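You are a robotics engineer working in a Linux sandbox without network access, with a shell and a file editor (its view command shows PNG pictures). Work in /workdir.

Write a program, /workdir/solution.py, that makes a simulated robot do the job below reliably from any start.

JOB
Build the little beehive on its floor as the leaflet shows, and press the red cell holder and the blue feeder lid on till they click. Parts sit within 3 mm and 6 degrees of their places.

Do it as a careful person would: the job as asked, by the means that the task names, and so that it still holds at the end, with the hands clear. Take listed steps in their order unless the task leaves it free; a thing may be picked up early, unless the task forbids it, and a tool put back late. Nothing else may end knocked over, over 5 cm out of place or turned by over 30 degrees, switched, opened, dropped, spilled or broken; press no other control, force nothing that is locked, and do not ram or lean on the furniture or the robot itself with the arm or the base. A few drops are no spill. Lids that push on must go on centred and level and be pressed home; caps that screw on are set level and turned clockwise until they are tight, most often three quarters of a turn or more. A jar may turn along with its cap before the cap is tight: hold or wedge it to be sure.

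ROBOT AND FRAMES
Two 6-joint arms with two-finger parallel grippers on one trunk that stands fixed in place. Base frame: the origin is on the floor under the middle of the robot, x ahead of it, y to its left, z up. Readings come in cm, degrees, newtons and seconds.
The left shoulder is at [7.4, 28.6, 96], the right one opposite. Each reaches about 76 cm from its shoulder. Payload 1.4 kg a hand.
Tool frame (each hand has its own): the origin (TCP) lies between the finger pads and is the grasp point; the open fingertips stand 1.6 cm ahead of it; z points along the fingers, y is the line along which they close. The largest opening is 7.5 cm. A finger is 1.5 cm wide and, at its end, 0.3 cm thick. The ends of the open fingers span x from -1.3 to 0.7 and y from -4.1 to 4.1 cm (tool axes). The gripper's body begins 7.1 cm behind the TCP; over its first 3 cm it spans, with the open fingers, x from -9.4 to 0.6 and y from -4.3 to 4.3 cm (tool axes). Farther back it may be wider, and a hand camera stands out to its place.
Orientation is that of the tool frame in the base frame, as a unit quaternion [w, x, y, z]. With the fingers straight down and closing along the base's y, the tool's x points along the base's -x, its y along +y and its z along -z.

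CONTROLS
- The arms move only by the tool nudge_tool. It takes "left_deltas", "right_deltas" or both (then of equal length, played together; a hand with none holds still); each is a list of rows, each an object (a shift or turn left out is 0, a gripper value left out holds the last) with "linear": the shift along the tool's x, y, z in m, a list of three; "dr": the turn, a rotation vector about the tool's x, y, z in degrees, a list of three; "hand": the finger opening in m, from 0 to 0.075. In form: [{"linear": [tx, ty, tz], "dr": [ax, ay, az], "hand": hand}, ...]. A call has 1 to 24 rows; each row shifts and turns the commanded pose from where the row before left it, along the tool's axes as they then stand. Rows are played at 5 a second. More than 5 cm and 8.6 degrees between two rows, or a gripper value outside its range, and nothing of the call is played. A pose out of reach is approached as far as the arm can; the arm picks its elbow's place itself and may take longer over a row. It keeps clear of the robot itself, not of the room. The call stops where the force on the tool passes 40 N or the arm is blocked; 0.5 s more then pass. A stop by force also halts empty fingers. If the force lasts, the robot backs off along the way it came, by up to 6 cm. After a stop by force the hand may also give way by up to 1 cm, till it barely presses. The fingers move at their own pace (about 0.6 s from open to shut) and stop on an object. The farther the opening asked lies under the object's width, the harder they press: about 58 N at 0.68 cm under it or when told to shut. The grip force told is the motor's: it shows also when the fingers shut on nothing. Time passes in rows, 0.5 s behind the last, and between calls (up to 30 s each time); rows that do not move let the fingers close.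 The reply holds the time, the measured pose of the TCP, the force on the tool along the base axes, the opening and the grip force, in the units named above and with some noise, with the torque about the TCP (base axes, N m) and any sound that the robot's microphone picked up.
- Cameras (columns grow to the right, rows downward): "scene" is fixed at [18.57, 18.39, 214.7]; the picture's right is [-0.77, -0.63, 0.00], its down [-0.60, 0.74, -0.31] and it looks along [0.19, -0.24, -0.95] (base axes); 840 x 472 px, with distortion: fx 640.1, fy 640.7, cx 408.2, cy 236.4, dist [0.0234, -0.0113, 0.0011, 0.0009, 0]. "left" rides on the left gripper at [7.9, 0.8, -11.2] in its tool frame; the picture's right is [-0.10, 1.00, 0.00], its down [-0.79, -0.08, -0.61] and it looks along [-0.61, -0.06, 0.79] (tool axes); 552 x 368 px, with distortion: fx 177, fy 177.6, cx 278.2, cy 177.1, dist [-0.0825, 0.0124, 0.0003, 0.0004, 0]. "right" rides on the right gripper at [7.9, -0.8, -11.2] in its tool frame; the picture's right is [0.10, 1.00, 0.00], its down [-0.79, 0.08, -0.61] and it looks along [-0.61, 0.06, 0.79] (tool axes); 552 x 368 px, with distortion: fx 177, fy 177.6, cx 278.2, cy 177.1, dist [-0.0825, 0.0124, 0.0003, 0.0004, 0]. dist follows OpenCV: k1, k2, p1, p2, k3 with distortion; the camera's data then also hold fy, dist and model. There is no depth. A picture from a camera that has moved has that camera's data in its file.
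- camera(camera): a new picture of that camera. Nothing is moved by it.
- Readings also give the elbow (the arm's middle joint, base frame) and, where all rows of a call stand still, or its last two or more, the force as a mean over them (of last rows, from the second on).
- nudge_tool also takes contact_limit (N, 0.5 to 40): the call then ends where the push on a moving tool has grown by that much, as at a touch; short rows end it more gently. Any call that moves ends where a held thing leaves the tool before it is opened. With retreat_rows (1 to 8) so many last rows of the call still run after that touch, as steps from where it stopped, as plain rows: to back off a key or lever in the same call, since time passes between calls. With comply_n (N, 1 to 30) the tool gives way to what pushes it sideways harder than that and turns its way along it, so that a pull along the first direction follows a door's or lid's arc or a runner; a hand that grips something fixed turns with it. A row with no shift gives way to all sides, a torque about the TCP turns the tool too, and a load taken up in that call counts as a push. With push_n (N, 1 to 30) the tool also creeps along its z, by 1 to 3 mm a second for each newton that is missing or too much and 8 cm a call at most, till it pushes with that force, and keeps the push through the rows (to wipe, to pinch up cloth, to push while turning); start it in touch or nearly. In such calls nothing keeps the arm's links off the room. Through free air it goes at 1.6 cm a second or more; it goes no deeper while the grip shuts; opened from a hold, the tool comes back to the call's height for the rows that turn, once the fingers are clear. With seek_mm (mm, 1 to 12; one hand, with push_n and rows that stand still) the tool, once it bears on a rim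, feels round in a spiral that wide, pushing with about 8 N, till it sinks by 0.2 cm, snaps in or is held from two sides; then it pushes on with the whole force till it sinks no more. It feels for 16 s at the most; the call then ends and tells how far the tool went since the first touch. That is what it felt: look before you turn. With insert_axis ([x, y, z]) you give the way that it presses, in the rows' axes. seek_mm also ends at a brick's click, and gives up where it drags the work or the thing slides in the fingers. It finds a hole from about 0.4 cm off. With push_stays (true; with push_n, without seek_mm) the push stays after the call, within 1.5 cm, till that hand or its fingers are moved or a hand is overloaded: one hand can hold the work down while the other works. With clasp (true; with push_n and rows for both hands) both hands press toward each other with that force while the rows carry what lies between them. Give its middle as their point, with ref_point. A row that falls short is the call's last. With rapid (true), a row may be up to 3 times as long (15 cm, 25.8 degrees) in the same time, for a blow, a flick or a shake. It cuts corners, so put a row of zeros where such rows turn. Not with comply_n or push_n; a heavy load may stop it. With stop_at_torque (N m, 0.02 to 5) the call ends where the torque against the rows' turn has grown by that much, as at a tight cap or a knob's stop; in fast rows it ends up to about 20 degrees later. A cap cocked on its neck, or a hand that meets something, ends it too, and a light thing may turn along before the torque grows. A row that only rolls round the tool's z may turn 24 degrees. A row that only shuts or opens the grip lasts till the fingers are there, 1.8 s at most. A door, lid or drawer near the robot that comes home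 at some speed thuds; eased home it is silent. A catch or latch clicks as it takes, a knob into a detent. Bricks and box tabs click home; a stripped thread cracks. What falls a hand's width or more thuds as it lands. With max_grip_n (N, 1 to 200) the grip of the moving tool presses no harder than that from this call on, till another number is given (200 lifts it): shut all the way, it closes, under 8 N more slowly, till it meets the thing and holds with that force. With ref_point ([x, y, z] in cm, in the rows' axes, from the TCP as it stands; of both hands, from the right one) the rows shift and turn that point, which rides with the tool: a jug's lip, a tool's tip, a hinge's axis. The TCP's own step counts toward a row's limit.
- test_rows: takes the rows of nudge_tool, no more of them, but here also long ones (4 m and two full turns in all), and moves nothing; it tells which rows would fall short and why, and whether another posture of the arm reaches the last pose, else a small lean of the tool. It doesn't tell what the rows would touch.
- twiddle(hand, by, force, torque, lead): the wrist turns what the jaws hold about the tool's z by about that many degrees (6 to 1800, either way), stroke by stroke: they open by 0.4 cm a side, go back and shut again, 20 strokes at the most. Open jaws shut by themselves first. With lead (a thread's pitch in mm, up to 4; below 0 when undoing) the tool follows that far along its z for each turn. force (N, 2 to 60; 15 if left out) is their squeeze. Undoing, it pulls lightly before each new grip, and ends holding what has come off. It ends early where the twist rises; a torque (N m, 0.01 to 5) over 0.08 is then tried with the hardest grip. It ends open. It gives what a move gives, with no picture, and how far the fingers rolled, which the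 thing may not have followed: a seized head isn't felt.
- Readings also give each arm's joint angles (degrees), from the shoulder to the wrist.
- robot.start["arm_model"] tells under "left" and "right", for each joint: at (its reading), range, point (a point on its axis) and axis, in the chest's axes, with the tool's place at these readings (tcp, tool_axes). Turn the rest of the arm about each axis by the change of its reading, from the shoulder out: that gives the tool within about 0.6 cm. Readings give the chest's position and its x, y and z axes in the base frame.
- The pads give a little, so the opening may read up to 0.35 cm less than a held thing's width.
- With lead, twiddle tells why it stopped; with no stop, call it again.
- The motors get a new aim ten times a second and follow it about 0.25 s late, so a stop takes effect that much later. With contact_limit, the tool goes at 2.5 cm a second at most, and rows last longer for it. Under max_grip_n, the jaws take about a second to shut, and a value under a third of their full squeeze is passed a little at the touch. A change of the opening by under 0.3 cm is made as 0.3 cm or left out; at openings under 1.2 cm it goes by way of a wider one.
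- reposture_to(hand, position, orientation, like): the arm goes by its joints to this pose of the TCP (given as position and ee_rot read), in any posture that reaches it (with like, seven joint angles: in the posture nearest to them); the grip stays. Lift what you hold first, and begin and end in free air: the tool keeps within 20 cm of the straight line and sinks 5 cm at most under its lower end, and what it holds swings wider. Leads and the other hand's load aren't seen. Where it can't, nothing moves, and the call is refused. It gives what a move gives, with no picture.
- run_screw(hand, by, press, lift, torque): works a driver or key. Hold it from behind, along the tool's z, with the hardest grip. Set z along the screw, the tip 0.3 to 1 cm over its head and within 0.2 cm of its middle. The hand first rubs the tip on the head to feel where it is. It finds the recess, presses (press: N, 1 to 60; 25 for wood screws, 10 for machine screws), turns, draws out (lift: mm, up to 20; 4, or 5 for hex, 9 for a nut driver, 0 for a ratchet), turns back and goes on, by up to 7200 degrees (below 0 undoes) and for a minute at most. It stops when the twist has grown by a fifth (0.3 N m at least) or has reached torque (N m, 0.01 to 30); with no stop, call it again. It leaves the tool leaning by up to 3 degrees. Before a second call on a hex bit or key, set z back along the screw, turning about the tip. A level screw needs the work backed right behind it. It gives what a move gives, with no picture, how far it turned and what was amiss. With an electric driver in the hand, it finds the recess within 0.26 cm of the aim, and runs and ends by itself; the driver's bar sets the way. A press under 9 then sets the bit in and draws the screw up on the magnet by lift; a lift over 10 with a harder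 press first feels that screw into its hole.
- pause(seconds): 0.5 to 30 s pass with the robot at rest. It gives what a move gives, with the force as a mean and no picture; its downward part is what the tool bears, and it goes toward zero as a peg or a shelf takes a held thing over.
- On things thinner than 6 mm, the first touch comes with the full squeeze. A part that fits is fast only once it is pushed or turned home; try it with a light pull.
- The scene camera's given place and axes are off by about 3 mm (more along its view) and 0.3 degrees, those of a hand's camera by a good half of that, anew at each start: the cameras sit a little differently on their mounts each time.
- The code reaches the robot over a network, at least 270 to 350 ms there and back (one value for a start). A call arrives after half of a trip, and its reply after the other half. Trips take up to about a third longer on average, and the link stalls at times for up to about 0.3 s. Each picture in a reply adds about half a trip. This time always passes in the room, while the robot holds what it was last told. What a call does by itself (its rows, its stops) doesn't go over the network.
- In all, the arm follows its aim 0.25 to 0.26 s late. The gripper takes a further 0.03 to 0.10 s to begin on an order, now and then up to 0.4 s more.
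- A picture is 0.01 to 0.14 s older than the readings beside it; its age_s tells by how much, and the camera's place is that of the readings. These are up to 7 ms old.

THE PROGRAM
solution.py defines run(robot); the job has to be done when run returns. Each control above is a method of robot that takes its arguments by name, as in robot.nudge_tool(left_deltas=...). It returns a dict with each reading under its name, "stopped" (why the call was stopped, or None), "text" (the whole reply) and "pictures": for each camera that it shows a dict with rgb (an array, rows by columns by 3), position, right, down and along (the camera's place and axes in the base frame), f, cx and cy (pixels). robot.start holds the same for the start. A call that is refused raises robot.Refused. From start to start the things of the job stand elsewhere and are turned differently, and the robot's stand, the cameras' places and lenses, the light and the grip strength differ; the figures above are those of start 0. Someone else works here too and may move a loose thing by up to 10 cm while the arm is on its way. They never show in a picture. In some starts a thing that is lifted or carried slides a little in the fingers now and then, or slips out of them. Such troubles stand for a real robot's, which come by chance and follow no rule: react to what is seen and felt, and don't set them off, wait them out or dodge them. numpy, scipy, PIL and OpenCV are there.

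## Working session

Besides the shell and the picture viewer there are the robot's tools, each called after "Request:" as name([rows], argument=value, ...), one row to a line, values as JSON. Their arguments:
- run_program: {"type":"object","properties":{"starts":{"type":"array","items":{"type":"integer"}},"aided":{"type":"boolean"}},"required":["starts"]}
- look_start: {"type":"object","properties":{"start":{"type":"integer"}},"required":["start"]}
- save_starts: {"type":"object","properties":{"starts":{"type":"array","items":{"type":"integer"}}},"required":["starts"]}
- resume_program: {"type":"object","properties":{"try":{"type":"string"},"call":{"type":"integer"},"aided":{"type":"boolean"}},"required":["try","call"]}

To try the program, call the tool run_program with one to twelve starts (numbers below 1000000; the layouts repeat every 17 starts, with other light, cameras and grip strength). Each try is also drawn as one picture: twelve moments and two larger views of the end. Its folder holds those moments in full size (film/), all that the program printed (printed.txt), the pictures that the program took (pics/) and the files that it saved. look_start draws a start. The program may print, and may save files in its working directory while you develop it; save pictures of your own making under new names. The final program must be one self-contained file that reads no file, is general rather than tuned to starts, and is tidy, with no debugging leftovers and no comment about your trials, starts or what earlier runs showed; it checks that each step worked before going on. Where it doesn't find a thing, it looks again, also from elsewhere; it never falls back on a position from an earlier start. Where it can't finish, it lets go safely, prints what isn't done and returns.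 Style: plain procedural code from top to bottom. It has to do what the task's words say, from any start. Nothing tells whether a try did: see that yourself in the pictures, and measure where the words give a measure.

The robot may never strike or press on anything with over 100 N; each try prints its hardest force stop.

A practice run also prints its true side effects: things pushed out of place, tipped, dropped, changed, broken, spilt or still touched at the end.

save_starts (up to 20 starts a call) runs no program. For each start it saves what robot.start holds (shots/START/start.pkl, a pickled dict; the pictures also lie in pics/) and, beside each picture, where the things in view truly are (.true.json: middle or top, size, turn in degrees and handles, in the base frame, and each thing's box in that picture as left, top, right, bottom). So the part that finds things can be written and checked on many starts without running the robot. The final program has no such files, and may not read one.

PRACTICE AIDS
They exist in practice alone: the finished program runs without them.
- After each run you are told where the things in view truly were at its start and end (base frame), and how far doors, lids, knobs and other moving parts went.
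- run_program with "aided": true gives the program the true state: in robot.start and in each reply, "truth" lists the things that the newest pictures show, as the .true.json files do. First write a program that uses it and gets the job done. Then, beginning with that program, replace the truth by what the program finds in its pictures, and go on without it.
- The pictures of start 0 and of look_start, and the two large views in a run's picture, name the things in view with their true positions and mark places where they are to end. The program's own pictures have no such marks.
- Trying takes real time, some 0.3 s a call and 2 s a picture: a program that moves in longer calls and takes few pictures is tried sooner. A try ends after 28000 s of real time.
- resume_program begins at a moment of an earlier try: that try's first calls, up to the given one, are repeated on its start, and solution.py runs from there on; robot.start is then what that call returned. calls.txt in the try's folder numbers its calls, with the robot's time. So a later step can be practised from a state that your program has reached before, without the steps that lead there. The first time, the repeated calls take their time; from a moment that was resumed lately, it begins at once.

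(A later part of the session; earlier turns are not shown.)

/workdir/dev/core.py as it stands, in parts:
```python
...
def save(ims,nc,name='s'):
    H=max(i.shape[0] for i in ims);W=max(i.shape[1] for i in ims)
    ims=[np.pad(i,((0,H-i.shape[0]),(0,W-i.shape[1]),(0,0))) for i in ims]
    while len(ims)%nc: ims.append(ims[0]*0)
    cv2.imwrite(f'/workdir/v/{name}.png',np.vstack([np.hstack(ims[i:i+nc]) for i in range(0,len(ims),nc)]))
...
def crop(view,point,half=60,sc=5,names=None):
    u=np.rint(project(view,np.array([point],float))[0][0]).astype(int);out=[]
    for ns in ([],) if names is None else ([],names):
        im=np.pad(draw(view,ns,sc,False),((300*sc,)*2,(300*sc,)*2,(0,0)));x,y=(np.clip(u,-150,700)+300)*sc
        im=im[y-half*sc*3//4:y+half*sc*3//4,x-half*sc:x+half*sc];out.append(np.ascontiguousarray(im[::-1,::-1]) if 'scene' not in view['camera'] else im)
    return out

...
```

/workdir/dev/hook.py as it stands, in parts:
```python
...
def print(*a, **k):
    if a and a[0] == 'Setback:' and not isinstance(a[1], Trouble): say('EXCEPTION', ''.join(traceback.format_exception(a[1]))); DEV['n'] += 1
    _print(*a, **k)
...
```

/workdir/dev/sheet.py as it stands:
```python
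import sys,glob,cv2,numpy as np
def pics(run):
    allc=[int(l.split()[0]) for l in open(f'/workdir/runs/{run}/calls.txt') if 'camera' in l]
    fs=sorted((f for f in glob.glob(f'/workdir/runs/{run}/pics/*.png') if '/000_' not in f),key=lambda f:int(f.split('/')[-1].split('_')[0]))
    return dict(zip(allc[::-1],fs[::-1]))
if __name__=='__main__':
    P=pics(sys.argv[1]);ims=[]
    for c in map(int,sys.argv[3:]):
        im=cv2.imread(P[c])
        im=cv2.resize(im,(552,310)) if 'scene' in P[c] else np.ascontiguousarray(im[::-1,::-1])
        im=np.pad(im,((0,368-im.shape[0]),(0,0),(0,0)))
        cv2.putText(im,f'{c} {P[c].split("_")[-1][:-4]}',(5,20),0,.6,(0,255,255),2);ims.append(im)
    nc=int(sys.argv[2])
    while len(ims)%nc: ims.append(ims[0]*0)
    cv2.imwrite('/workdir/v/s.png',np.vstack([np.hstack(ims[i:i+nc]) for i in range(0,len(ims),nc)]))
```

Request:
run_program(starts=[322,323,324,325,326,327,328,329,330,331], aided=false)

```text
start 322: the program ran to its end; ended at 1810 s after 902 calls; force stops 0; side effects: none; picture: runs/033_start322/film.png
truly, at the start (base frame, cm): hive floor middle [62.4, -8.9, 75.9], turned 11.0 degrees; floor grille middle [36.8, 0.9, 74.8], turned -89.0 degrees; entrance block middle [45.9, -4.5, 74.8], turned -116.0 degrees; brood box middle [64.8, -30.6, 78.9], turned -83.0 degrees; comb frame middle [42.0, -23.5, 79.0], turned -84.0 degrees; comb frame middle [42.4, -26.8, 79.0], turned -84.0 degrees; comb frame middle [43.1, -33.6, 79.0], turned -84.0 degrees; comb frame middle [43.5, -37.0, 79.0], turned -84.0 degrees; dummy board middle [42.8, -30.2, 79.0], turned -84.0 degrees; crown board middle [40.5, 17.8, 75.2], turned 83.0 degrees; feeder dish middle [38.0, -14.0, 75.5], turned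 -69.0 degrees; feeder cup middle [32.1, -32.8, 74.9], turned 71.0 degrees; hive roof middle [60.4, 10.8, 77.9], turned 180.0 degrees; queen cell holder middle [47.9, -16.4, 75.0], turned -180.0 degrees; feeder lid middle [44.8, 35.5, 74.9], turned -97.0 degrees; frame stand middle [42.8, -30.2, 78.1], turned -84.0 degrees
truly, at the end (base frame, cm): hive floor middle [42.2, -9.2, 75.9], turned -2.0 degrees; entrance block middle [42.0, -13.6, 76.2], turned 178.0 degrees; brood box middle [42.3, -7.6, 81.9], turned -2.0 degrees; hive roof middle [42.4, -7.7, 89.3], turned 178.0 degrees; frame stand middle [42.5, -30.0, 78.1], turned -85.0 degrees; float middle [39.0, 47.0, 75.1], turned -90.0 degrees; bowl hood middle [39.0, 56.5, 77.4], turned -90.0 degrees
Setback: the box won't go in
Setback: the holder doesn't sit right

start 323: the program ran to its end; ended at 1612 s after 832 calls; force stops 0; side effects: none; picture: runs/033_start323/film.png
truly, at the start (base frame, cm): hive floor middle [57.9, -14.2, 75.9], turned -86.0 degrees; floor grille middle [37.2, -5.5, 74.8], turned -95.0 degrees; entrance block middle [44.3, -15.2, 74.8], turned 51.0 degrees; brood box middle [64.3, -39.0, 78.9], turned 119.0 degrees; comb frame middle [40.5, -32.5, 79.0], turned -92.0 degrees; comb frame middle [40.4, -35.9, 79.0], turned -92.0 degrees; comb frame middle [40.1, -42.7, 79.0], turned -92.0 degrees; comb frame middle [40.0, -46.1, 79.0], turned -92.0 degrees; dummy board middle [40.3, -39.3, 79.0], turned -92.0 degrees; crown board middle [40.6, 11.2, 75.2], turned -85.0 degrees; feeder dish middle [36.3, -18.6, 75.5], turned -104.0 degrees; feeder cup middle [48.9, -26.9, 74.9], turned -166.0 degrees; hive roof middle [61.8, 12.2, 77.9],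 turned -170.0 degrees; queen cell holder middle [43.9, -23.3, 75.0], turned -117.0 degrees; feeder lid middle [52.8, 28.3, 74.9], turned -175.0 degrees; frame stand middle [40.3, -39.3, 78.1], turned -92.0 degrees
truly, at the end (base frame, cm): hive floor middle [42.2, -9.8, 75.9], turned 0.0 degrees; entrance block middle [42.1, -14.3, 76.2], turned 0.0 degrees; brood box middle [42.2, -8.3, 81.9], turned -180.0 degrees; hive roof middle [42.3, -8.2, 89.3], turned -179.0 degrees; frame stand middle [40.3, -39.3, 78.1], turned -92.0 degrees; bowl hood middle [39.0, 46.5, 77.4], turned -90.0 degrees; float middle [39.0, 37.0, 75.1], turned -90.0 degrees; bowl base middle [39.0, 57.5, 78.6], turned -90.0 degrees; cream spout middle [56.4, 39.0, 76.2], turned -90.0 degrees
Setback: the dummy slipped out of the fingers

start 324: the program ran to its end; ended at 1762 s after 879 calls; force stops 0; side effects: none; picture: runs/033_start324/film.png
truly, at the start (base frame, cm): hive floor middle [62.2, -10.4, 75.9], turned 12.0 degrees; floor grille middle [37.6, -0.6, 74.8], turned -87.0 degrees; entrance block middle [31.5, 8.1, 74.8], turned 83.0 degrees; brood box middle [62.2, -31.7, 78.9], turned -79.0 degrees; comb frame middle [40.1, -19.6, 79.0], turned -88.0 degrees; comb frame middle [40.2, -23.0, 79.0], turned -88.0 degrees; comb frame middle [40.4, -29.8, 79.0], turned -88.0 degrees; comb frame middle [40.5, -33.2, 79.0], turned -88.0 degrees; dummy board middle [40.3, -26.4, 79.0], turned -88.0 degrees; crown board middle [41.0, 17.0, 75.2], turned -90.0 degrees; feeder dish middle [35.4, -10.8, 75.5], turned -98.0 degrees; feeder cup middle [50.0, -26.2, 74.9], turned 16.0 degrees; hive roof middle [60.0, 19.7, 77.9], turned -72.0 degrees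; queen cell holder middle [46.2, 2.9, 75.0], turned -39.0 degrees; feeder lid middle [42.7, 31.5, 74.9], turned 154.0 degrees; frame stand middle [40.3, -26.4, 78.1], turned -88.0 degrees
truly, at the end (base frame, cm): hive floor middle [43.4, -5.7, 75.9], turned -15.0 degrees; entrance block middle [42.2, -10.0, 76.2], turned -16.0 degrees; brood box middle [43.9, -4.2, 81.9], turned -15.0 degrees; hive roof middle [43.9, -4.1, 89.3], turned -15.0 degrees; frame stand middle [40.4, -26.3, 78.1], turned -88.0 degrees
Setback: the holder doesn't sit right
Setback: the holder doesn't sit right

start 325: the program ran to its end; ended at 1848 s after 907 calls; force stops 0; side effects: none; picture: runs/033_start325/film.png
truly, at the start (base frame, cm): hive floor middle [59.9, -7.8, 75.9], turned 87.0 degrees; floor grille middle [32.3, 0.8, 74.8], turned -18.0 degrees; entrance block middle [41.7, -5.6, 74.8], turned -93.0 degrees; brood box middle [58.4, -31.6, 78.9], turned -167.0 degrees; comb frame middle [39.4, -21.8, 79.0], turned -90.0 degrees; comb frame middle [39.4, -25.2, 79.0], turned -90.0 degrees; comb frame middle [39.4, -32.0, 79.0], turned -90.0 degrees; comb frame middle [39.4, -35.4, 79.0], turned -90.0 degrees; dummy board middle [39.4, -28.6, 79.0], turned -90.0 degrees; crown board middle [36.5, 19.5, 75.2], turned -85.0 degrees; feeder dish middle [30.6, -13.1, 75.5], turned -96.0 degrees; feeder cup middle [46.4, -8.3, 74.9], turned -90.0 degrees; hive roof middle [60.4, 27.7, 77.9], turned 107.0 degrees; queen cell holder middle [47.7, -0.4, 75.0], turned -24.0 degrees; feeder lid middle [34.0, 36.8, 74.9], turned 70.0 degrees; frame stand middle [39.4, -28.6, 78.1], turned -90.0 degrees
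truly, at the end (base frame, cm): hive floor middle [43.1, -3.5, 75.9], turned 120.0 degrees; brood box middle [41.7, -4.2, 81.9], turned -60.0 degrees; hive roof middle [41.8, -4.3, 89.3], turned 120.0 degrees; frame stand middle [39.4, -28.6, 78.1], turned -90.0 degrees; float middle [34.0, 47.0, 75.1], turned -90.0 degrees; bowl hood middle [34.0, 56.5, 77.4], turned -90.0 degrees; cream spout middle [51.4, 49.0, 76.2], turned -90.0 degrees
Setback: the box slipped out of the fingers
Setback: the crown isn't where it was expected

start 326: the program ran to its end; ended at 1805 s after 898 calls; force stops 0; side effects: none; picture: runs/033_start326/film.png
truly, at the start (base frame, cm): hive floor middle [49.0, -6.6, 75.9], turned -100.0 degrees; floor grille middle [27.0, 2.4, 74.8], turned 169.0 degrees; entrance block middle [37.0, 2.1, 74.8], turned -94.0 degrees; brood box middle [50.5, -31.7, 78.9], turned 74.0 degrees; comb frame middle [31.7, -20.5, 79.0], turned -85.0 degrees; comb frame middle [32.0, -23.9, 79.0], turned -85.0 degrees; comb frame middle [32.6, -30.7, 79.0], turned -85.0 degrees; comb frame middle [32.9, -34.0, 79.0], turned -85.0 degrees; dummy board middle [32.3, -27.3, 79.0], turned -85.0 degrees; crown board middle [31.6, 17.7, 75.2], turned -92.0 degrees; feeder dish middle [24.4, -8.9, 75.5], turned -137.0 degrees; feeder cup middle [51.7, 10.5, 74.9], turned -137.0 degrees; hive roof middle [50.4, 25.4, 77.9], turned -1.0 degrees; queen cell holder middle [32.1, -9.6, 75.0], turned 164.0 degrees; feeder lid middle [32.4, 35.4, 74.9], turned 58.0 degrees; frame stand middle [32.3, -27.3, 78.1], turned -85.0 degrees
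truly, at the end (base frame, cm): hive floor middle [32.2, -4.6, 75.9], turned -90.0 degrees; entrance block middle [27.7, -4.5, 76.2], turned -90.0 degrees; brood box middle [33.7, -4.6, 81.9], turned 90.0 degrees; hive roof middle [33.7, -4.5, 89.3], turned -90.0 degrees; frame stand middle [32.3, -27.3, 78.1], turned -85.0 degrees
Setback: the left hand is blocked
Setback: the cup isn't where it was expected

start 327: the program ran to its end; ended at 1918 s after 953 calls; force stops 0; side effects: none; picture: runs/033_start327/film.png
truly, at the start (base frame, cm): hive floor middle [59.6, -13.2, 75.9], turned -85.0 degrees; floor grille middle [32.5, -5.5, 74.8], turned -90.0 degrees; entrance block middle [29.3, -20.3, 74.8], turned -127.0 degrees; brood box middle [56.1, -34.6, 78.9], turned 32.0 degrees; comb frame middle [36.7, -28.5, 79.0], turned -93.0 degrees; comb frame middle [36.5, -31.9, 79.0], turned -93.0 degrees; comb frame middle [36.1, -38.7, 79.0], turned -93.0 degrees; comb frame middle [35.9, -42.1, 79.0], turned -93.0 degrees; dummy board middle [36.3, -35.3, 79.0], turned -93.0 degrees; crown board middle [35.5, 11.5, 75.2], turned -80.0 degrees; feeder dish middle [40.0, -17.5, 75.5], turned -107.0 degrees; feeder cup middle [46.6, 4.2, 74.9], turned 171.0 degrees; hive roof middle [57.8, 16.3, 77.9], turned -174.0 degrees; queen cell holder middle [42.4, -5.5, 75.0], turned 86.0 degrees; feeder lid middle [37.9, 31.6, 74.9], turned -70.0 degrees; frame stand middle [36.3, -35.3, 78.1], turned -93.0 degrees
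truly, at the end (base frame, cm): hive floor middle [43.1, -11.1, 75.9], turned -75.0 degrees; entrance block middle [38.6, -12.2, 76.2], turned 105.0 degrees; brood box middle [44.5, -10.7, 81.9], turned 105.0 degrees; hive roof middle [44.6, -10.7, 89.3], turned 105.0 degrees; frame stand middle [36.4, -35.3, 78.1], turned -94.0 degrees; cream spout middle [51.4, 44.0, 76.2], turned -90.0 degrees; bowl base middle [34.0, 62.5, 78.6], turned -90.0 degrees
Setback: the floor isn't where it was expected
Setback: the floor isn't where it was expected
Setback: the frame 1 slipped out of the fingers
Setback: the holder doesn't sit right
Setback: the roof slipped out of the fingers

start 328: the program ran to its end; ended at 2139 s after 1038 calls; force stops 0; side effects: none; picture: runs/033_start328/film.png
truly, at the start (base frame, cm): hive floor middle [46.6, -5.5, 75.9], turned -85.0 degrees; floor grille middle [27.0, -0.1, 74.8], turned -93.0 degrees; entrance block middle [34.0, -0.9, 74.8], turned -89.0 degrees; brood box middle [50.2, -27.8, 78.9], turned 9.0 degrees; comb frame middle [30.5, -22.7, 79.0], turned -83.0 degrees; comb frame middle [30.9, -26.1, 79.0], turned -83.0 degrees; comb frame middle [31.8, -32.8, 79.0], turned -83.0 degrees; comb frame middle [32.2, -36.2, 79.0], turned -83.0 degrees; dummy board middle [31.3, -29.5, 79.0], turned -83.0 degrees; crown board middle [30.5, 19.5, 75.2], turned -85.0 degrees; feeder dish middle [27.1, -12.6, 75.5], turned 97.0 degrees; feeder cup middle [60.8, -4.8, 74.9], turned -37.0 degrees; hive roof middle [53.2, 18.3, 77.9], turned -81.0 degrees; queen cell holder middle [34.3, -13.6, 75.0], turned -72.0 degrees; feeder lid middle [37.3, 36.5, 74.9], turned 89.0 degrees; frame stand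 middle [31.3, -29.5, 78.1], turned -83.0 degrees
truly, at the end (base frame, cm): hive floor middle [36.3, -7.7, 75.9], turned -90.0 degrees; entrance block middle [31.8, -7.8, 76.2], turned -89.0 degrees; brood box middle [37.8, -7.7, 81.9], turned 90.0 degrees; hive roof middle [37.7, -7.7, 89.3], turned -90.0 degrees; frame stand middle [31.4, -29.5, 78.1], turned -82.0 degrees; cream spout middle [46.4, 49.0, 76.2], turned -90.0 degrees
Setback: the grille slipped out of the fingers
Setback: the dish slipped out of the fingers
Setback: the dish slipped out of the fingers

start 329: the program ran to its end; ended at 1728 s after 848 calls; force stops 0; side effects: none; picture: runs/033_start329/film.png
truly, at the start (base frame, cm): hive floor middle [53.5, -2.5, 75.9], turned 96.0 degrees; floor grille middle [31.0, 0.9, 74.8], turned -94.0 degrees; entrance block middle [39.6, 3.5, 74.8], turned -111.0 degrees; brood box middle [62.0, -28.8, 78.9], turned -88.0 degrees; comb frame middle [36.7, -21.6, 79.0], turned -89.0 degrees; comb frame middle [36.8, -24.9, 79.0], turned -89.0 degrees; comb frame middle [36.9, -31.7, 79.0], turned -89.0 degrees; comb frame middle [37.0, -35.1, 79.0], turned -89.0 degrees; dummy board middle [36.9, -28.3, 79.0], turned -89.0 degrees; crown board middle [33.5, 18.5, 75.2], turned 92.0 degrees; feeder dish middle [30.9, -14.2, 75.5], turned -111.0 degrees; feeder cup middle [49.6, -33.2, 74.9], turned 85.0 degrees; hive roof middle [59.4, 25.3, 77.9], turned 13.0 degrees; queen cell holder middle [47.3, -15.7, 75.0], turned -96.0 degrees; feeder lid middle [38.6, 38.2, 74.9], turned -12.0 degrees; frame stand middle [36.9, -28.3, 78.1], turned -89.0 degrees
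truly, at the end (base frame, cm): hive floor middle [36.5, -2.6, 75.9], turned -1.0 degrees; entrance block middle [36.4, -7.0, 76.2], turned -1.0 degrees; brood box middle [36.6, -1.1, 81.9], turned -1.0 degrees; hive roof middle [36.5, -1.1, 89.3], turned -2.0 degrees; frame stand middle [36.9, -28.4, 78.1], turned -89.0 degrees; float middle [34.0, 47.0, 75.1], turned -90.0 degrees; bowl hood middle [34.0, 56.5, 77.4], turned -90.0 degrees; cream spout middle [51.4, 49.0, 76.2], turned -90.0 degrees
Setback: the holder doesn't sit right
Setback: the holder doesn't sit right

start 330: the program ran to its end; ended at 2454 s after 1082 calls; force stops 0; side effects: hive dish is still touched; picture: runs/033_start330/film.png
truly, at the start (base frame, cm): hive floor middle [53.3, -12.8, 75.9], turned -171.0 degrees; floor grille middle [32.1, -7.6, 74.8], turned -83.0 degrees; entrance block middle [40.2, -6.6, 74.8], turned -90.0 degrees; brood box middle [62.3, -36.1, 78.9], turned 94.0 degrees; comb frame middle [45.1, -28.0, 79.0], turned -83.0 degrees; comb frame middle [45.6, -31.4, 79.0], turned -83.0 degrees; comb frame middle [46.4, -38.1, 79.0], turned -83.0 degrees; comb frame middle [46.8, -41.5, 79.0], turned -83.0 degrees; dummy board middle [46.0, -34.8, 79.0], turned -83.0 degrees; crown board middle [33.8, 11.4, 75.2], turned -87.0 degrees; feeder dish middle [28.1, -23.8, 75.5], turned -126.0 degrees; feeder cup middle [35.5, -20.0, 74.9], turned 94.0 degrees; hive roof middle [56.5, 11.3, 77.9], turned 93.0 degrees; queen cell holder middle [39.2, -13.7, 75.0], turned -99.0 degrees; feeder lid middle [35.2, 32.1, 74.9], turned -124.0 degrees; frame stand middle [46.0, -34.8, 78.1], turned -83.0 degrees
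truly, at the end (base frame, cm): hive floor middle [44.9, -11.5, 75.9], turned -61.0 degrees; entrance block middle [41.0, -13.7, 76.2], turned -61.0 degrees; brood box middle [46.2, -10.8, 81.9], turned 119.0 degrees; comb frame middle [44.8, -8.2, 82.1], turned -61.0 degrees; crown board middle [46.3, -10.8, 87.2], turned -61.0 degrees; feeder dish middle [22.2, -34.4, 103.2], turned -170.0 degrees; feeder cup middle [22.2, -34.5, 103.6], turned 145.0 degrees; hive roof middle [56.5, 11.3, 77.9], turned 93.0 degrees; queen cell holder middle [48.6, -15.0, 87.2], turned -86.0 degrees; feeder lid middle [35.2, 32.1, 74.9], turned -124.0 degrees; float middle [34.0, 42.0, 75.1], turned -90.0 degrees; bowl hood middle [34.0, 51.5, 77.4], turned -90.0 degrees; frame stand middle [46.0, -34.7, 78.1], turned -83.0 degrees; cream spout middle [51.4, 44.0, 76.2], turned -90.0 degrees; bowl base middle [34.0, 62.5, 78.6], turned -90.0 degrees
Setback: the right hand is blocked
Setback: the right hand is blocked
Setback: the fingers missed the box
Setback: the holder doesn't sit right
Setback: the cup isn't where it was expected
Setback: the dish can't be found
Setback: the dish can't be found
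Setback: the dish can't be found
Setback: the dish can't be found
Setback: the dish isn't where it was expected
Setback: the dish isn't where it was expected
Setback: the dish isn't where it was expected
Setback: no hand can take the dish
Setback: the dish can't be found
Not done: dish, cup, lid, roof

start 331: the program ran to its end; ended at 3012 s after 1526 calls; force stops 0; side effects: none; picture: runs/033_start331/film.png
truly, at the start (base frame, cm): hive floor middle [67.1, -5.8, 75.9], turned -109.0 degrees; floor grille middle [41.5, 0.5, 74.8], turned -83.0 degrees; entrance block middle [51.5, 2.1, 74.8], turned 36.0 degrees; brood box middle [69.7, -29.0, 78.9], turned -97.0 degrees; comb frame middle [43.6, -20.9, 79.0], turned -88.0 degrees; comb frame middle [43.7, -24.3, 79.0], turned -88.0 degrees; comb frame middle [43.9, -31.1, 79.0], turned -88.0 degrees; comb frame middle [44.0, -34.5, 79.0], turned -88.0 degrees; dummy board middle [43.8, -27.7, 79.0], turned -88.0 degrees; crown board middle [47.5, 19.1, 75.2], turned -84.0 degrees; feeder dish middle [42.9, -13.9, 75.5], turned -84.0 degrees; feeder cup middle [55.8, -33.6, 74.9], turned 5.0 degrees; hive roof middle [67.3, 24.0, 77.9], turned -96.0 degrees; queen cell holder middle [52.5, -9.9, 75.0], turned -113.0 degrees; feeder lid middle [44.4, 39.0, 74.9], turned -107.0 degrees; frame stand middle [43.8, -27.7, 78.1], turned -88.0 degrees
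truly, at the end (base frame, cm): hive floor middle [53.4, -10.4, 75.9], turned -15.0 degrees; entrance block middle [52.3, -14.7, 76.2], turned -15.0 degrees; brood box middle [53.9, -9.0, 81.9], turned -15.0 degrees; hive roof middle [54.0, -8.9, 89.3], turned 165.0 degrees; frame stand middle [43.9, -27.7, 78.1], turned -89.0 degrees; float middle [44.0, 47.0, 75.1], turned -90.0 degrees; bowl hood middle [44.0, 56.5, 77.4], turned -90.0 degrees
Setback: the holder isn't where it was expected
Setback: the grille won't go in
Setback: the box has swung in the fingers
Setback: the box won't go in
Setback: the holder doesn't sit right
Setback: the holder doesn't sit right
Setback: the holder doesn't sit right
Setback: the lid doesn't sit right
```

```bash
cd /workdir && cmp solution.py runs/033_start330/solution.py && python - <<'E'
from PIL import Image,ImageDraw
sheet=Image.new('RGB',(640*3,360*4))
for i,s in enumerate(range(322,332)):
    im=Image.open(f'runs/033_start{s}/film.png').convert('RGB').crop((0,620,640,980));ImageDraw.Draw(im).text((6,6),str(s),fill=(0,255,255))
    sheet.paste(im,(640*(i%3),360*(i//3)))
sheet.save('v/ends.png')
E
```

```text
(no output)
```

View /workdir/v/ends.png

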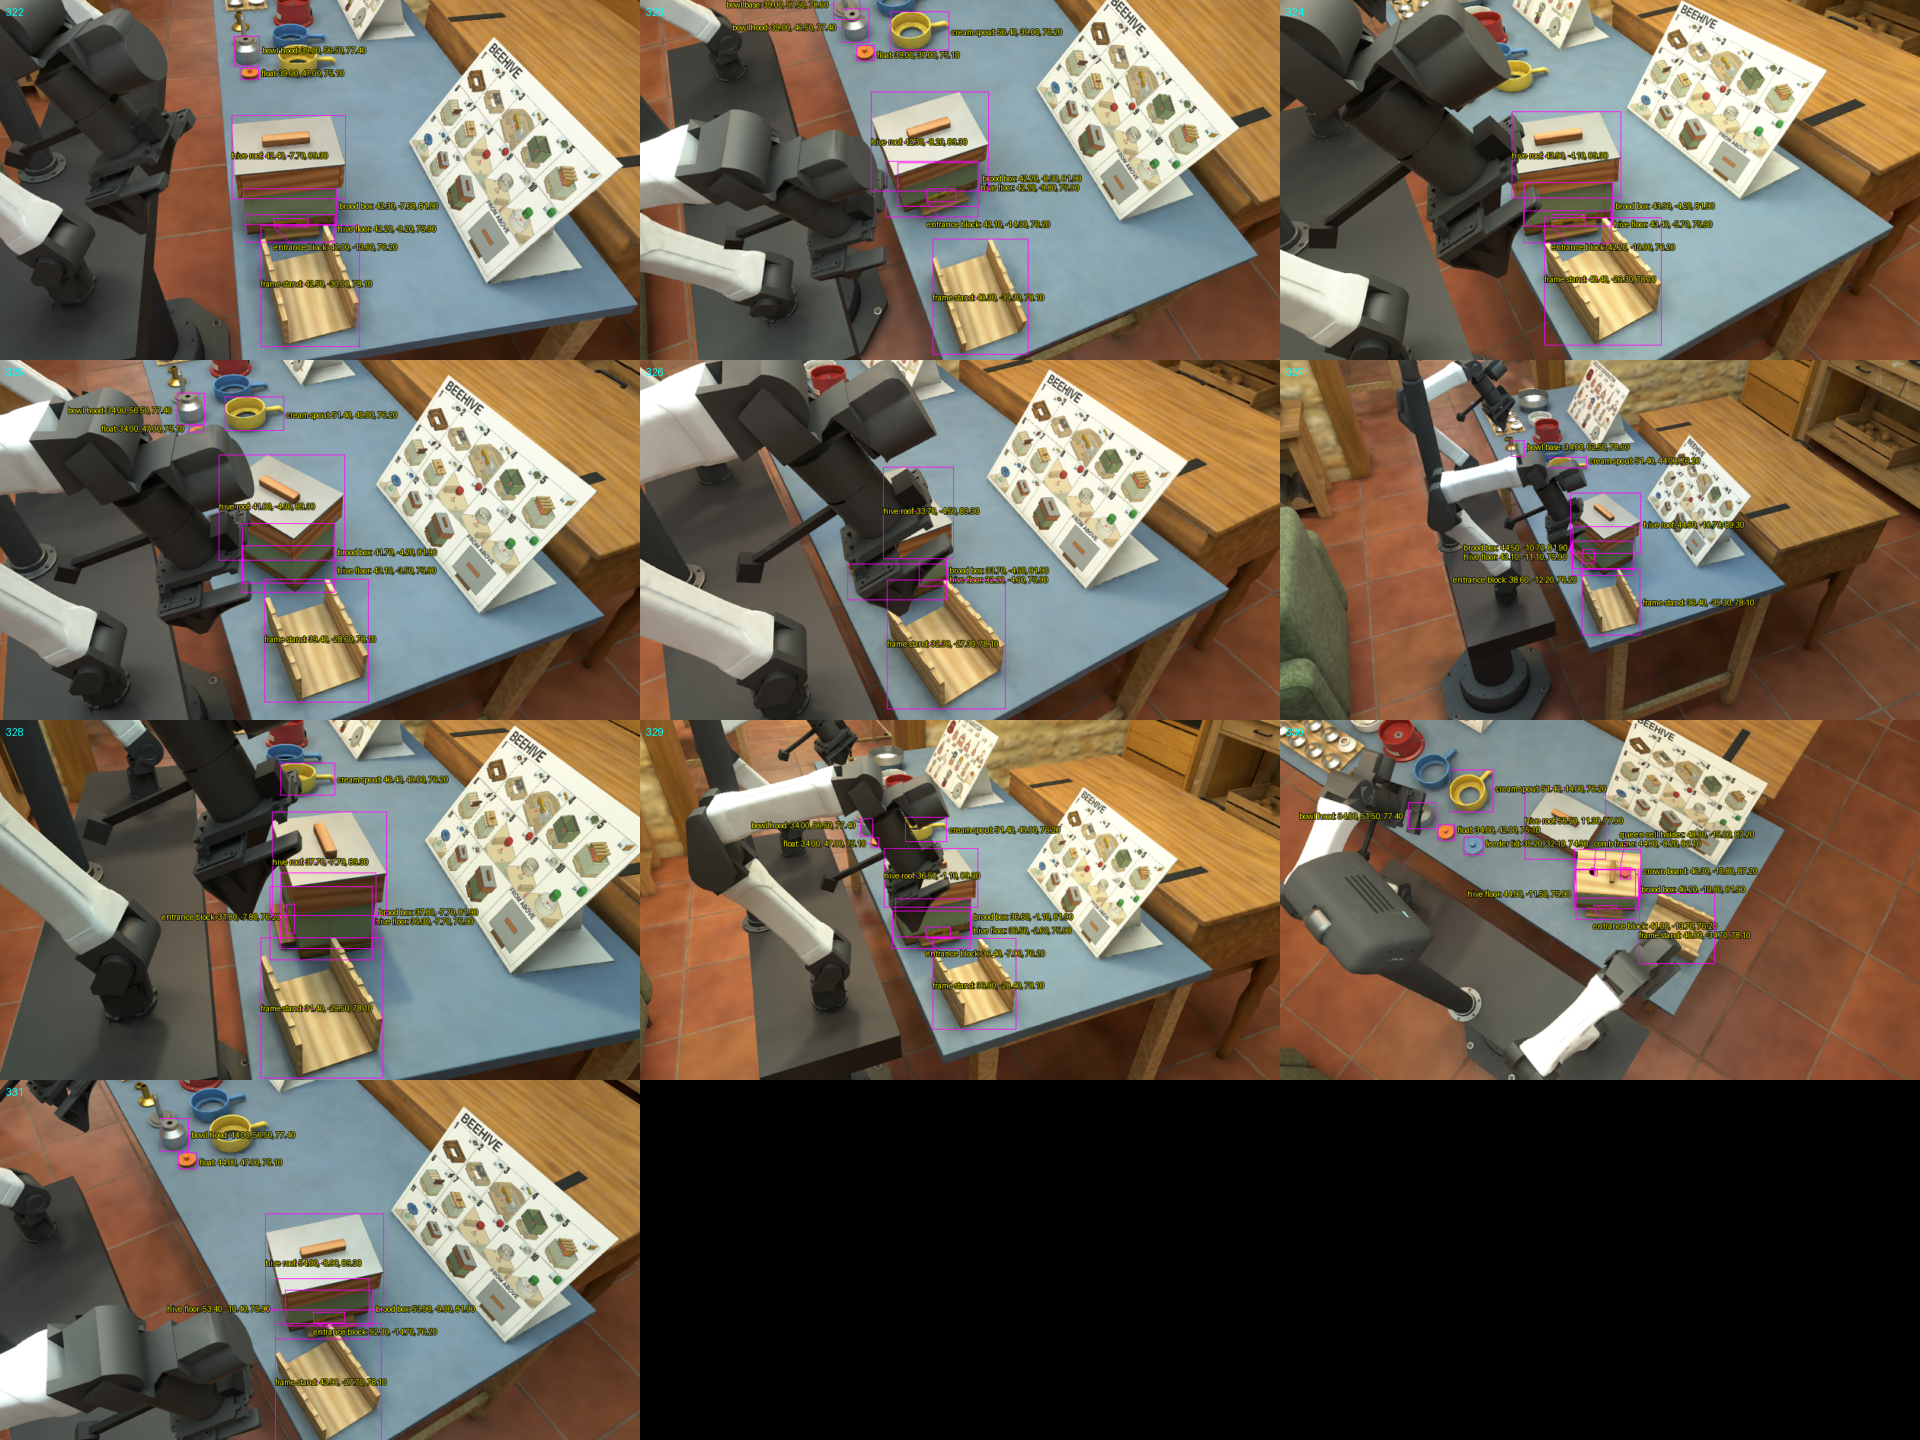

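View /workdir/runs/033_start330/film.png

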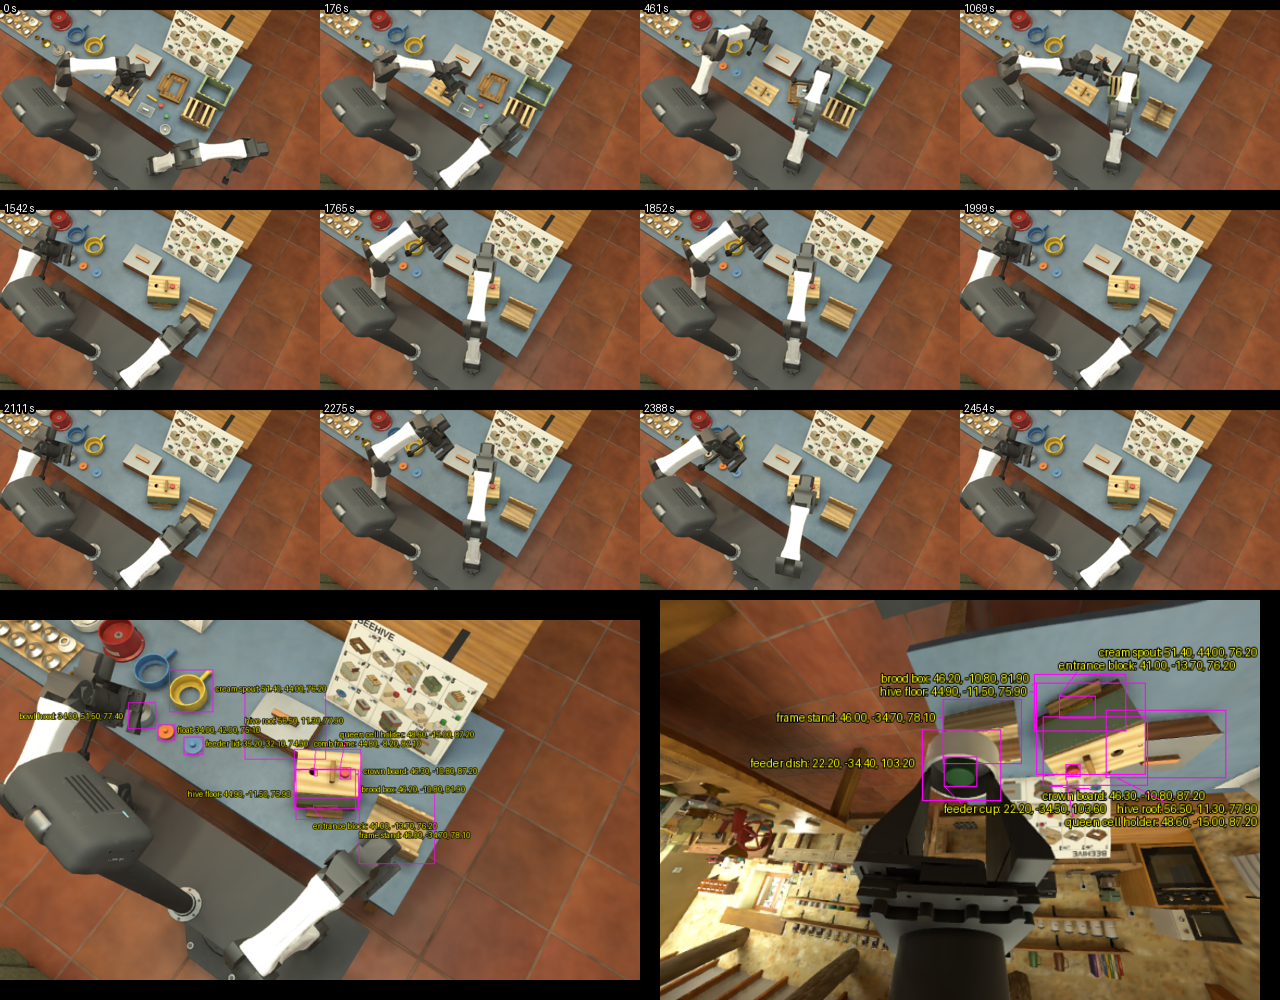

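```bash
cd /workdir && python - <<'E'
import sys,json,cv2,numpy as np;sys.path.insert(0,'dev');import sheet
# end poses as reported: floor middle + turn, block, box, roof
R={322:((42.2,-9.2,-2),(42.0,-13.6,178),(42.3,-7.6,-2),(42.4,-7.7,178)),323:((42.2,-9.8,0),(42.1,-14.3,0),(42.2,-8.3,-180),(42.3,-8.2,-179)),
324:((43.4,-5.7,-15),(42.2,-10.0,-16),(43.9,-4.2,-15),(43.9,-4.1,-15)),325:((43.1,-3.5,120),None,(41.7,-4.2,-60),(41.8,-4.3,120)),
326:((32.2,-4.6,-90),(27.7,-4.5,-90),(33.7,-4.6,90),(33.7,-4.5,-90)),327:((43.1,-11.1,-75),(38.6,-12.2,105),(44.5,-10.7,105),(44.6,-10.7,105)),
328:((36.3,-7.7,-90),(31.8,-7.8,-89),(37.8,-7.7,90),(37.7,-7.7,-90)),329:((36.5,-2.6,-1),(36.4,-7.0,-1),(36.6,-1.1,-1),(36.5,-1.1,-2)),
331:((53.4,-10.4,-15),(52.3,-14.7,-15),(53.9,-9.0,-15),(54.0,-8.9,165))}
ims=[]
for s,(f,*ps) in R.items():
    e=np.exp(1j*np.radians(f[2]));o=complex(*f[:2])
    print(s,[None if p is None else (round(10*abs(complex(*p[:2])-o-1j*y*e),1),(p[2]-f[2]+90)%180-90) for p,y in zip(ps,(-4.45,1.5,1.5))])
    P=sheet.pics(f'033_start{s}');C=sorted(P);single=lambda c:c+1 not in P and c-1 not in P
    k=max(i for i,c in enumerate(C) if single(c))
    while single(C[k]) or C[k]-2 in P or 'scene' in P[C[k]]: k-=1
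    for c in C[k-1:k+1]:
        im=np.ascontiguousarray(cv2.imread(P[c])[::-1,::-1])[150:368,110:440];im=cv2.resize(im,None,fx=1.2,fy=1.2)
        cv2.putText(im,f'{s} {c}',(5,20),0,.6,(0,255,255),2);ims.append(im)
ims+=[ims[0]*0]*2
cv2.imwrite('v/inner.png',np.vstack([np.hstack(ims[i:i+4]) for i in range(0,20,4)]))
P=sheet.pics('033_start330');T={int(l.split()[0]):l.split()[1:] for l in open('runs/033_start330/calls.txt') if l.split()[0].isdigit()}
print([(c,T[c][0],P[c].split('_')[-1][:-4]) for c in sorted(P) if 1470<float(T[c][0])<1550])
first=next(c for c in sorted(P) if float(T[c][0])>1400 and 'scene' in P[c]);C=[c for c in sorted(P) if c<first][-8:]+[first+2]
open('v/c330','w').write(' '.join(map(str,C)));print(first,C)
E
python dev/sheet.py 033_start330 3 $(cat v/c330)
```

```text
322 [(np.float64(0.7), 0), (np.float64(1.1), 0), (np.float64(1.5), 0)]
323 [(np.float64(1.1), 0), (np.float64(0.0), 0), (np.float64(1.4), 1)]
324 [(np.float64(0.5), -1), (np.float64(1.2), 0), (np.float64(1.9), 0)]
325 [None, (np.float64(1.1), 0), (np.float64(0.5), 0)]
326 [(np.float64(1.1), 0), (np.float64(0.0), 0), (np.float64(1.0), 0)]
327 [(np.float64(2.1), 0), (np.float64(0.5), 0), (np.float64(0.5), 0)]
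328 [(np.float64(1.1), 1), (np.float64(0.0), 0), (np.float64(1.0), 0)]
329 [(np.float64(0.5), 0), (np.float64(0.7), 0), (np.float64(0.3), -1)]
331 [(np.float64(0.5), 0), (np.float64(1.2), 0), (np.float64(2.2), 0)]
[(738, '1473.9', 'right'), (740, '1477.4', 'right'), (744, '1485.0', 'right'), (750, '1499.3', 'left'), (751, '1499.7', 'right'), (753, '1504.0', 'left'), (754, '1504.5', 'right'), (756, '1508.7', 'left'), (757, '1509.1', 'right'), (759, '1512.6', 'left'), (760, '1513.0', 'right'), (766, '1525.1', 'left'), (767, '1525.5', 'right'), (774, '1542.0', 'scene'), (775, '1542.5', 'left'), (776, '1542.9', 'right')]
774 [753, 754, 756, 757, 759, 760, 766, 767, 776]
```

View /workdir/v/inner.png

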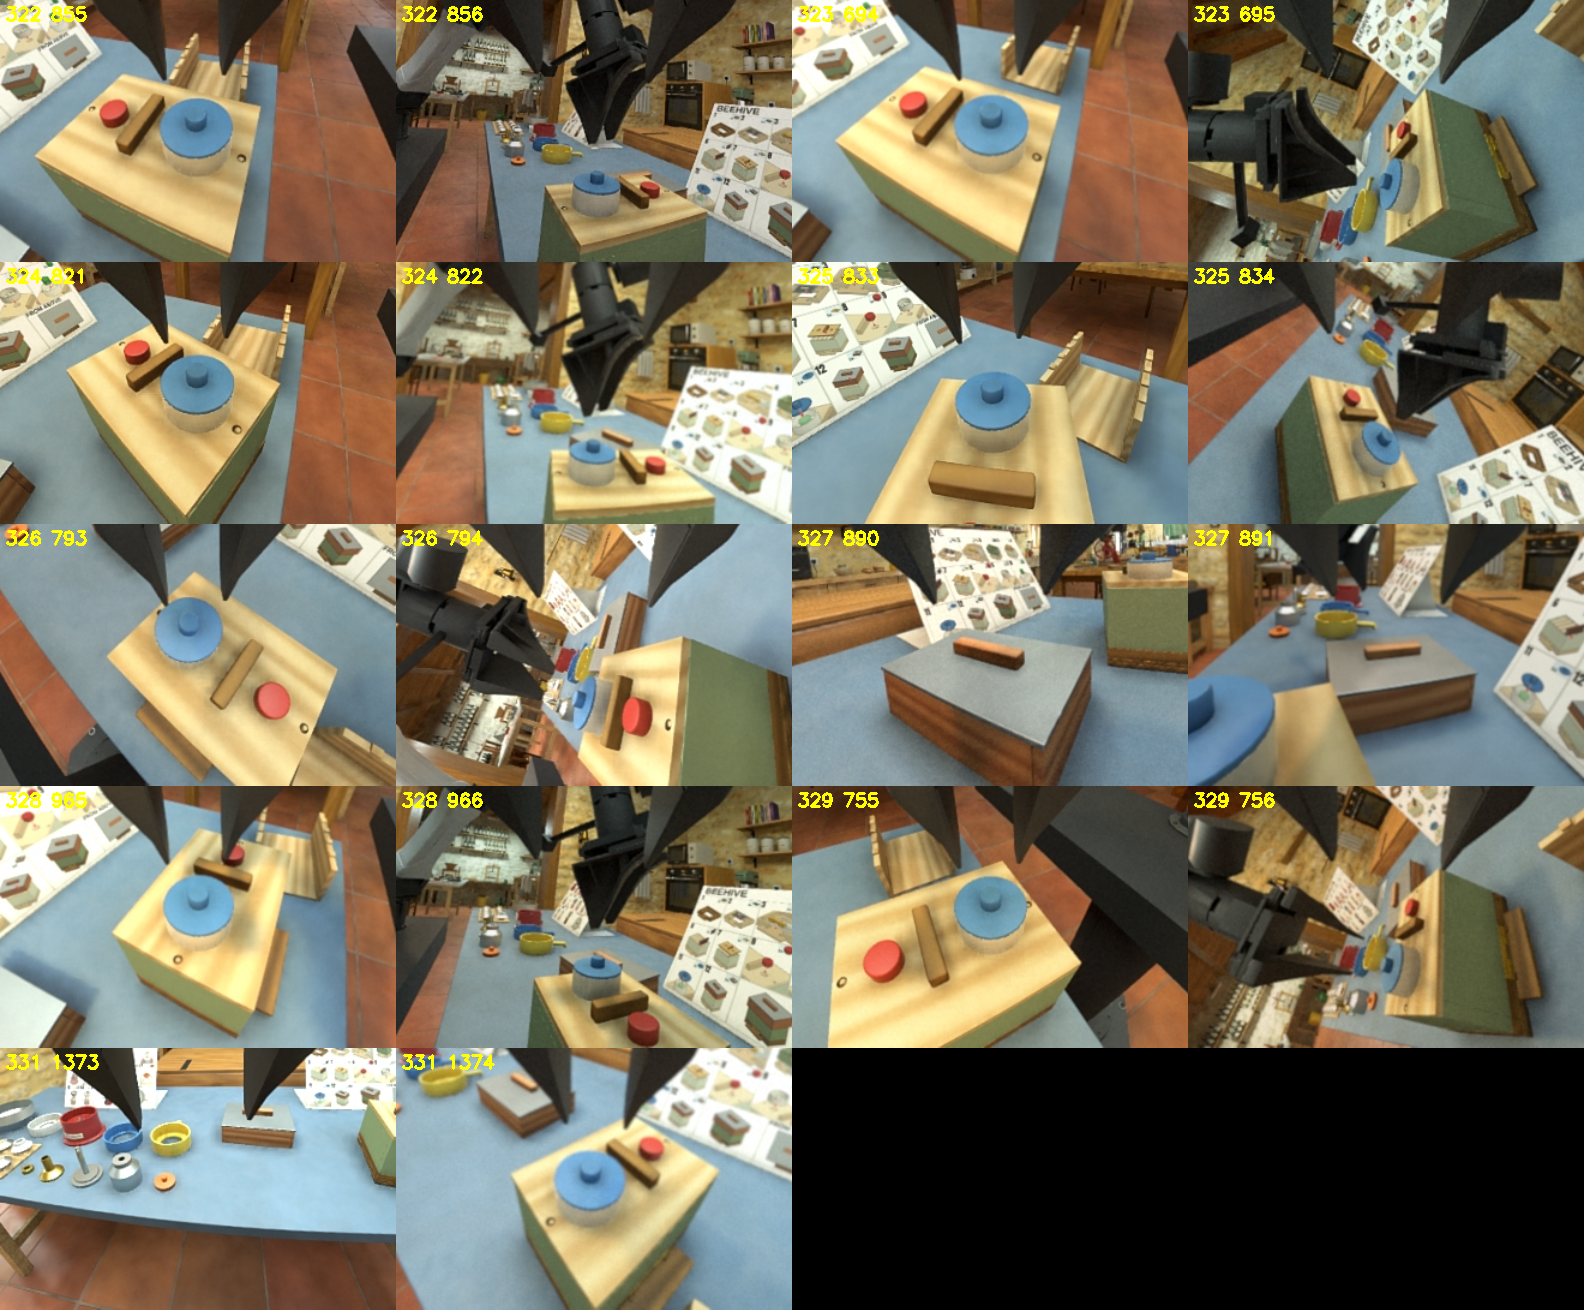

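View /workdir/v/s.png

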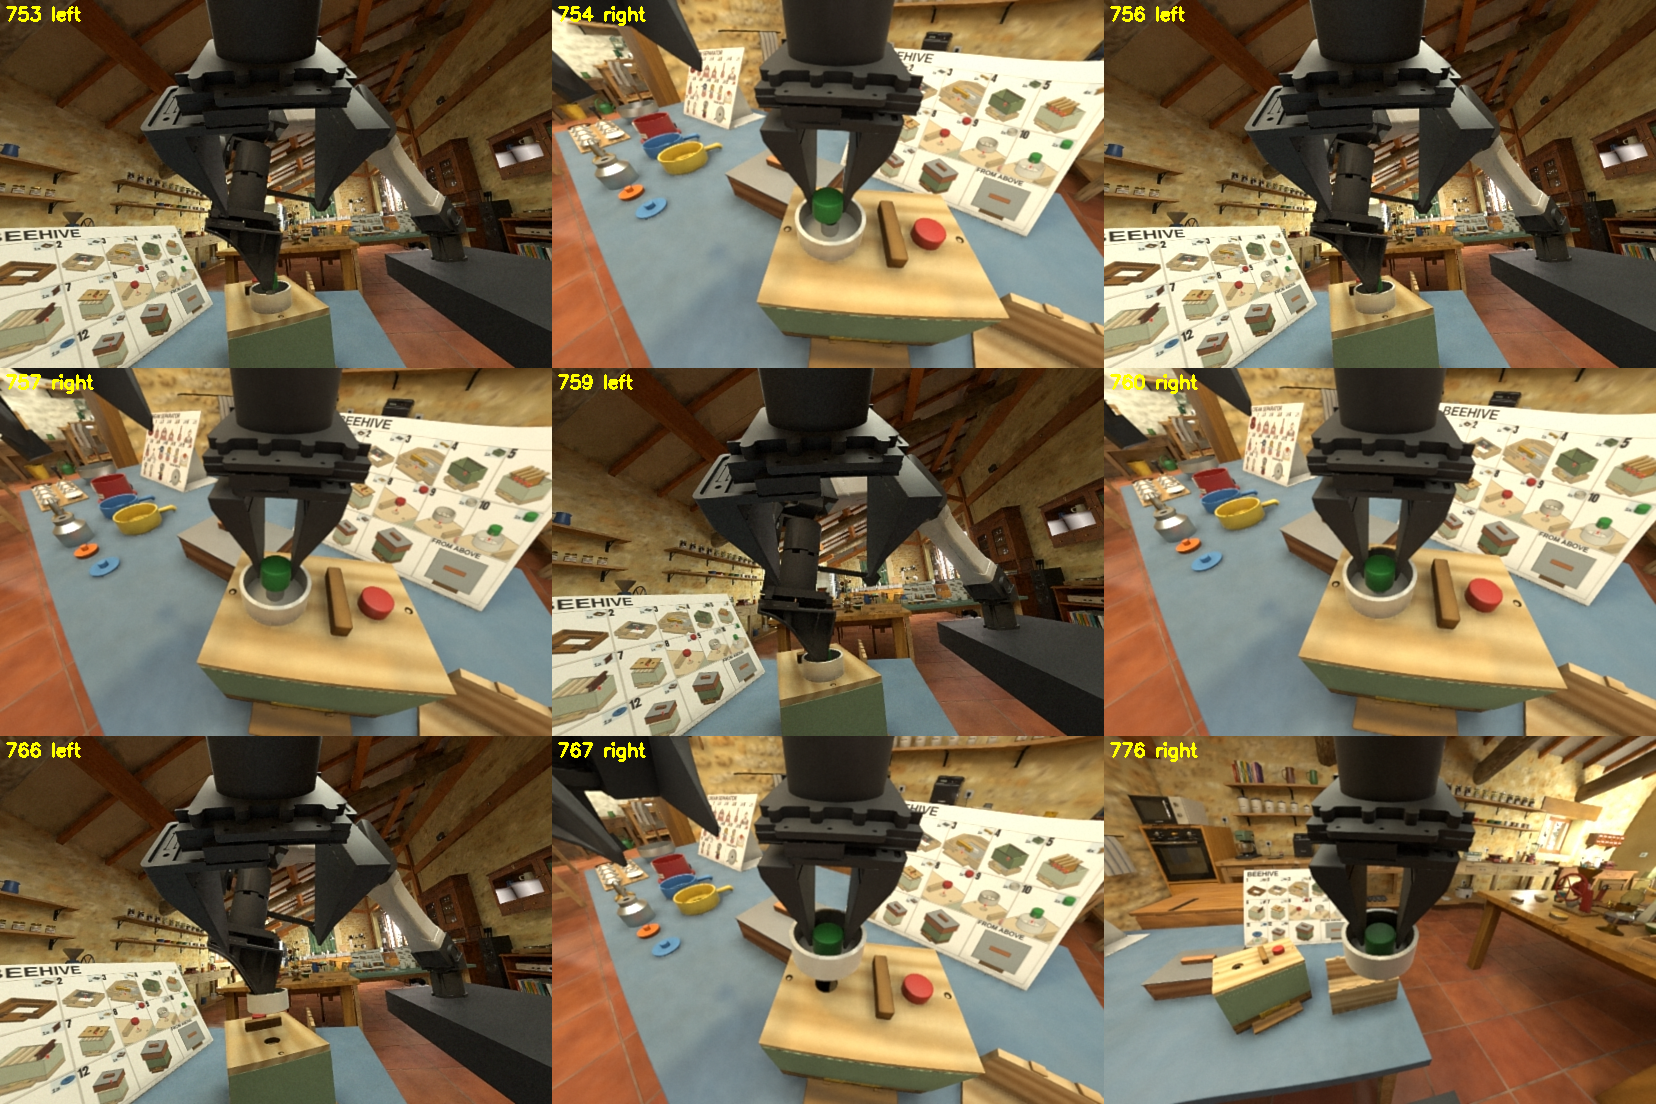

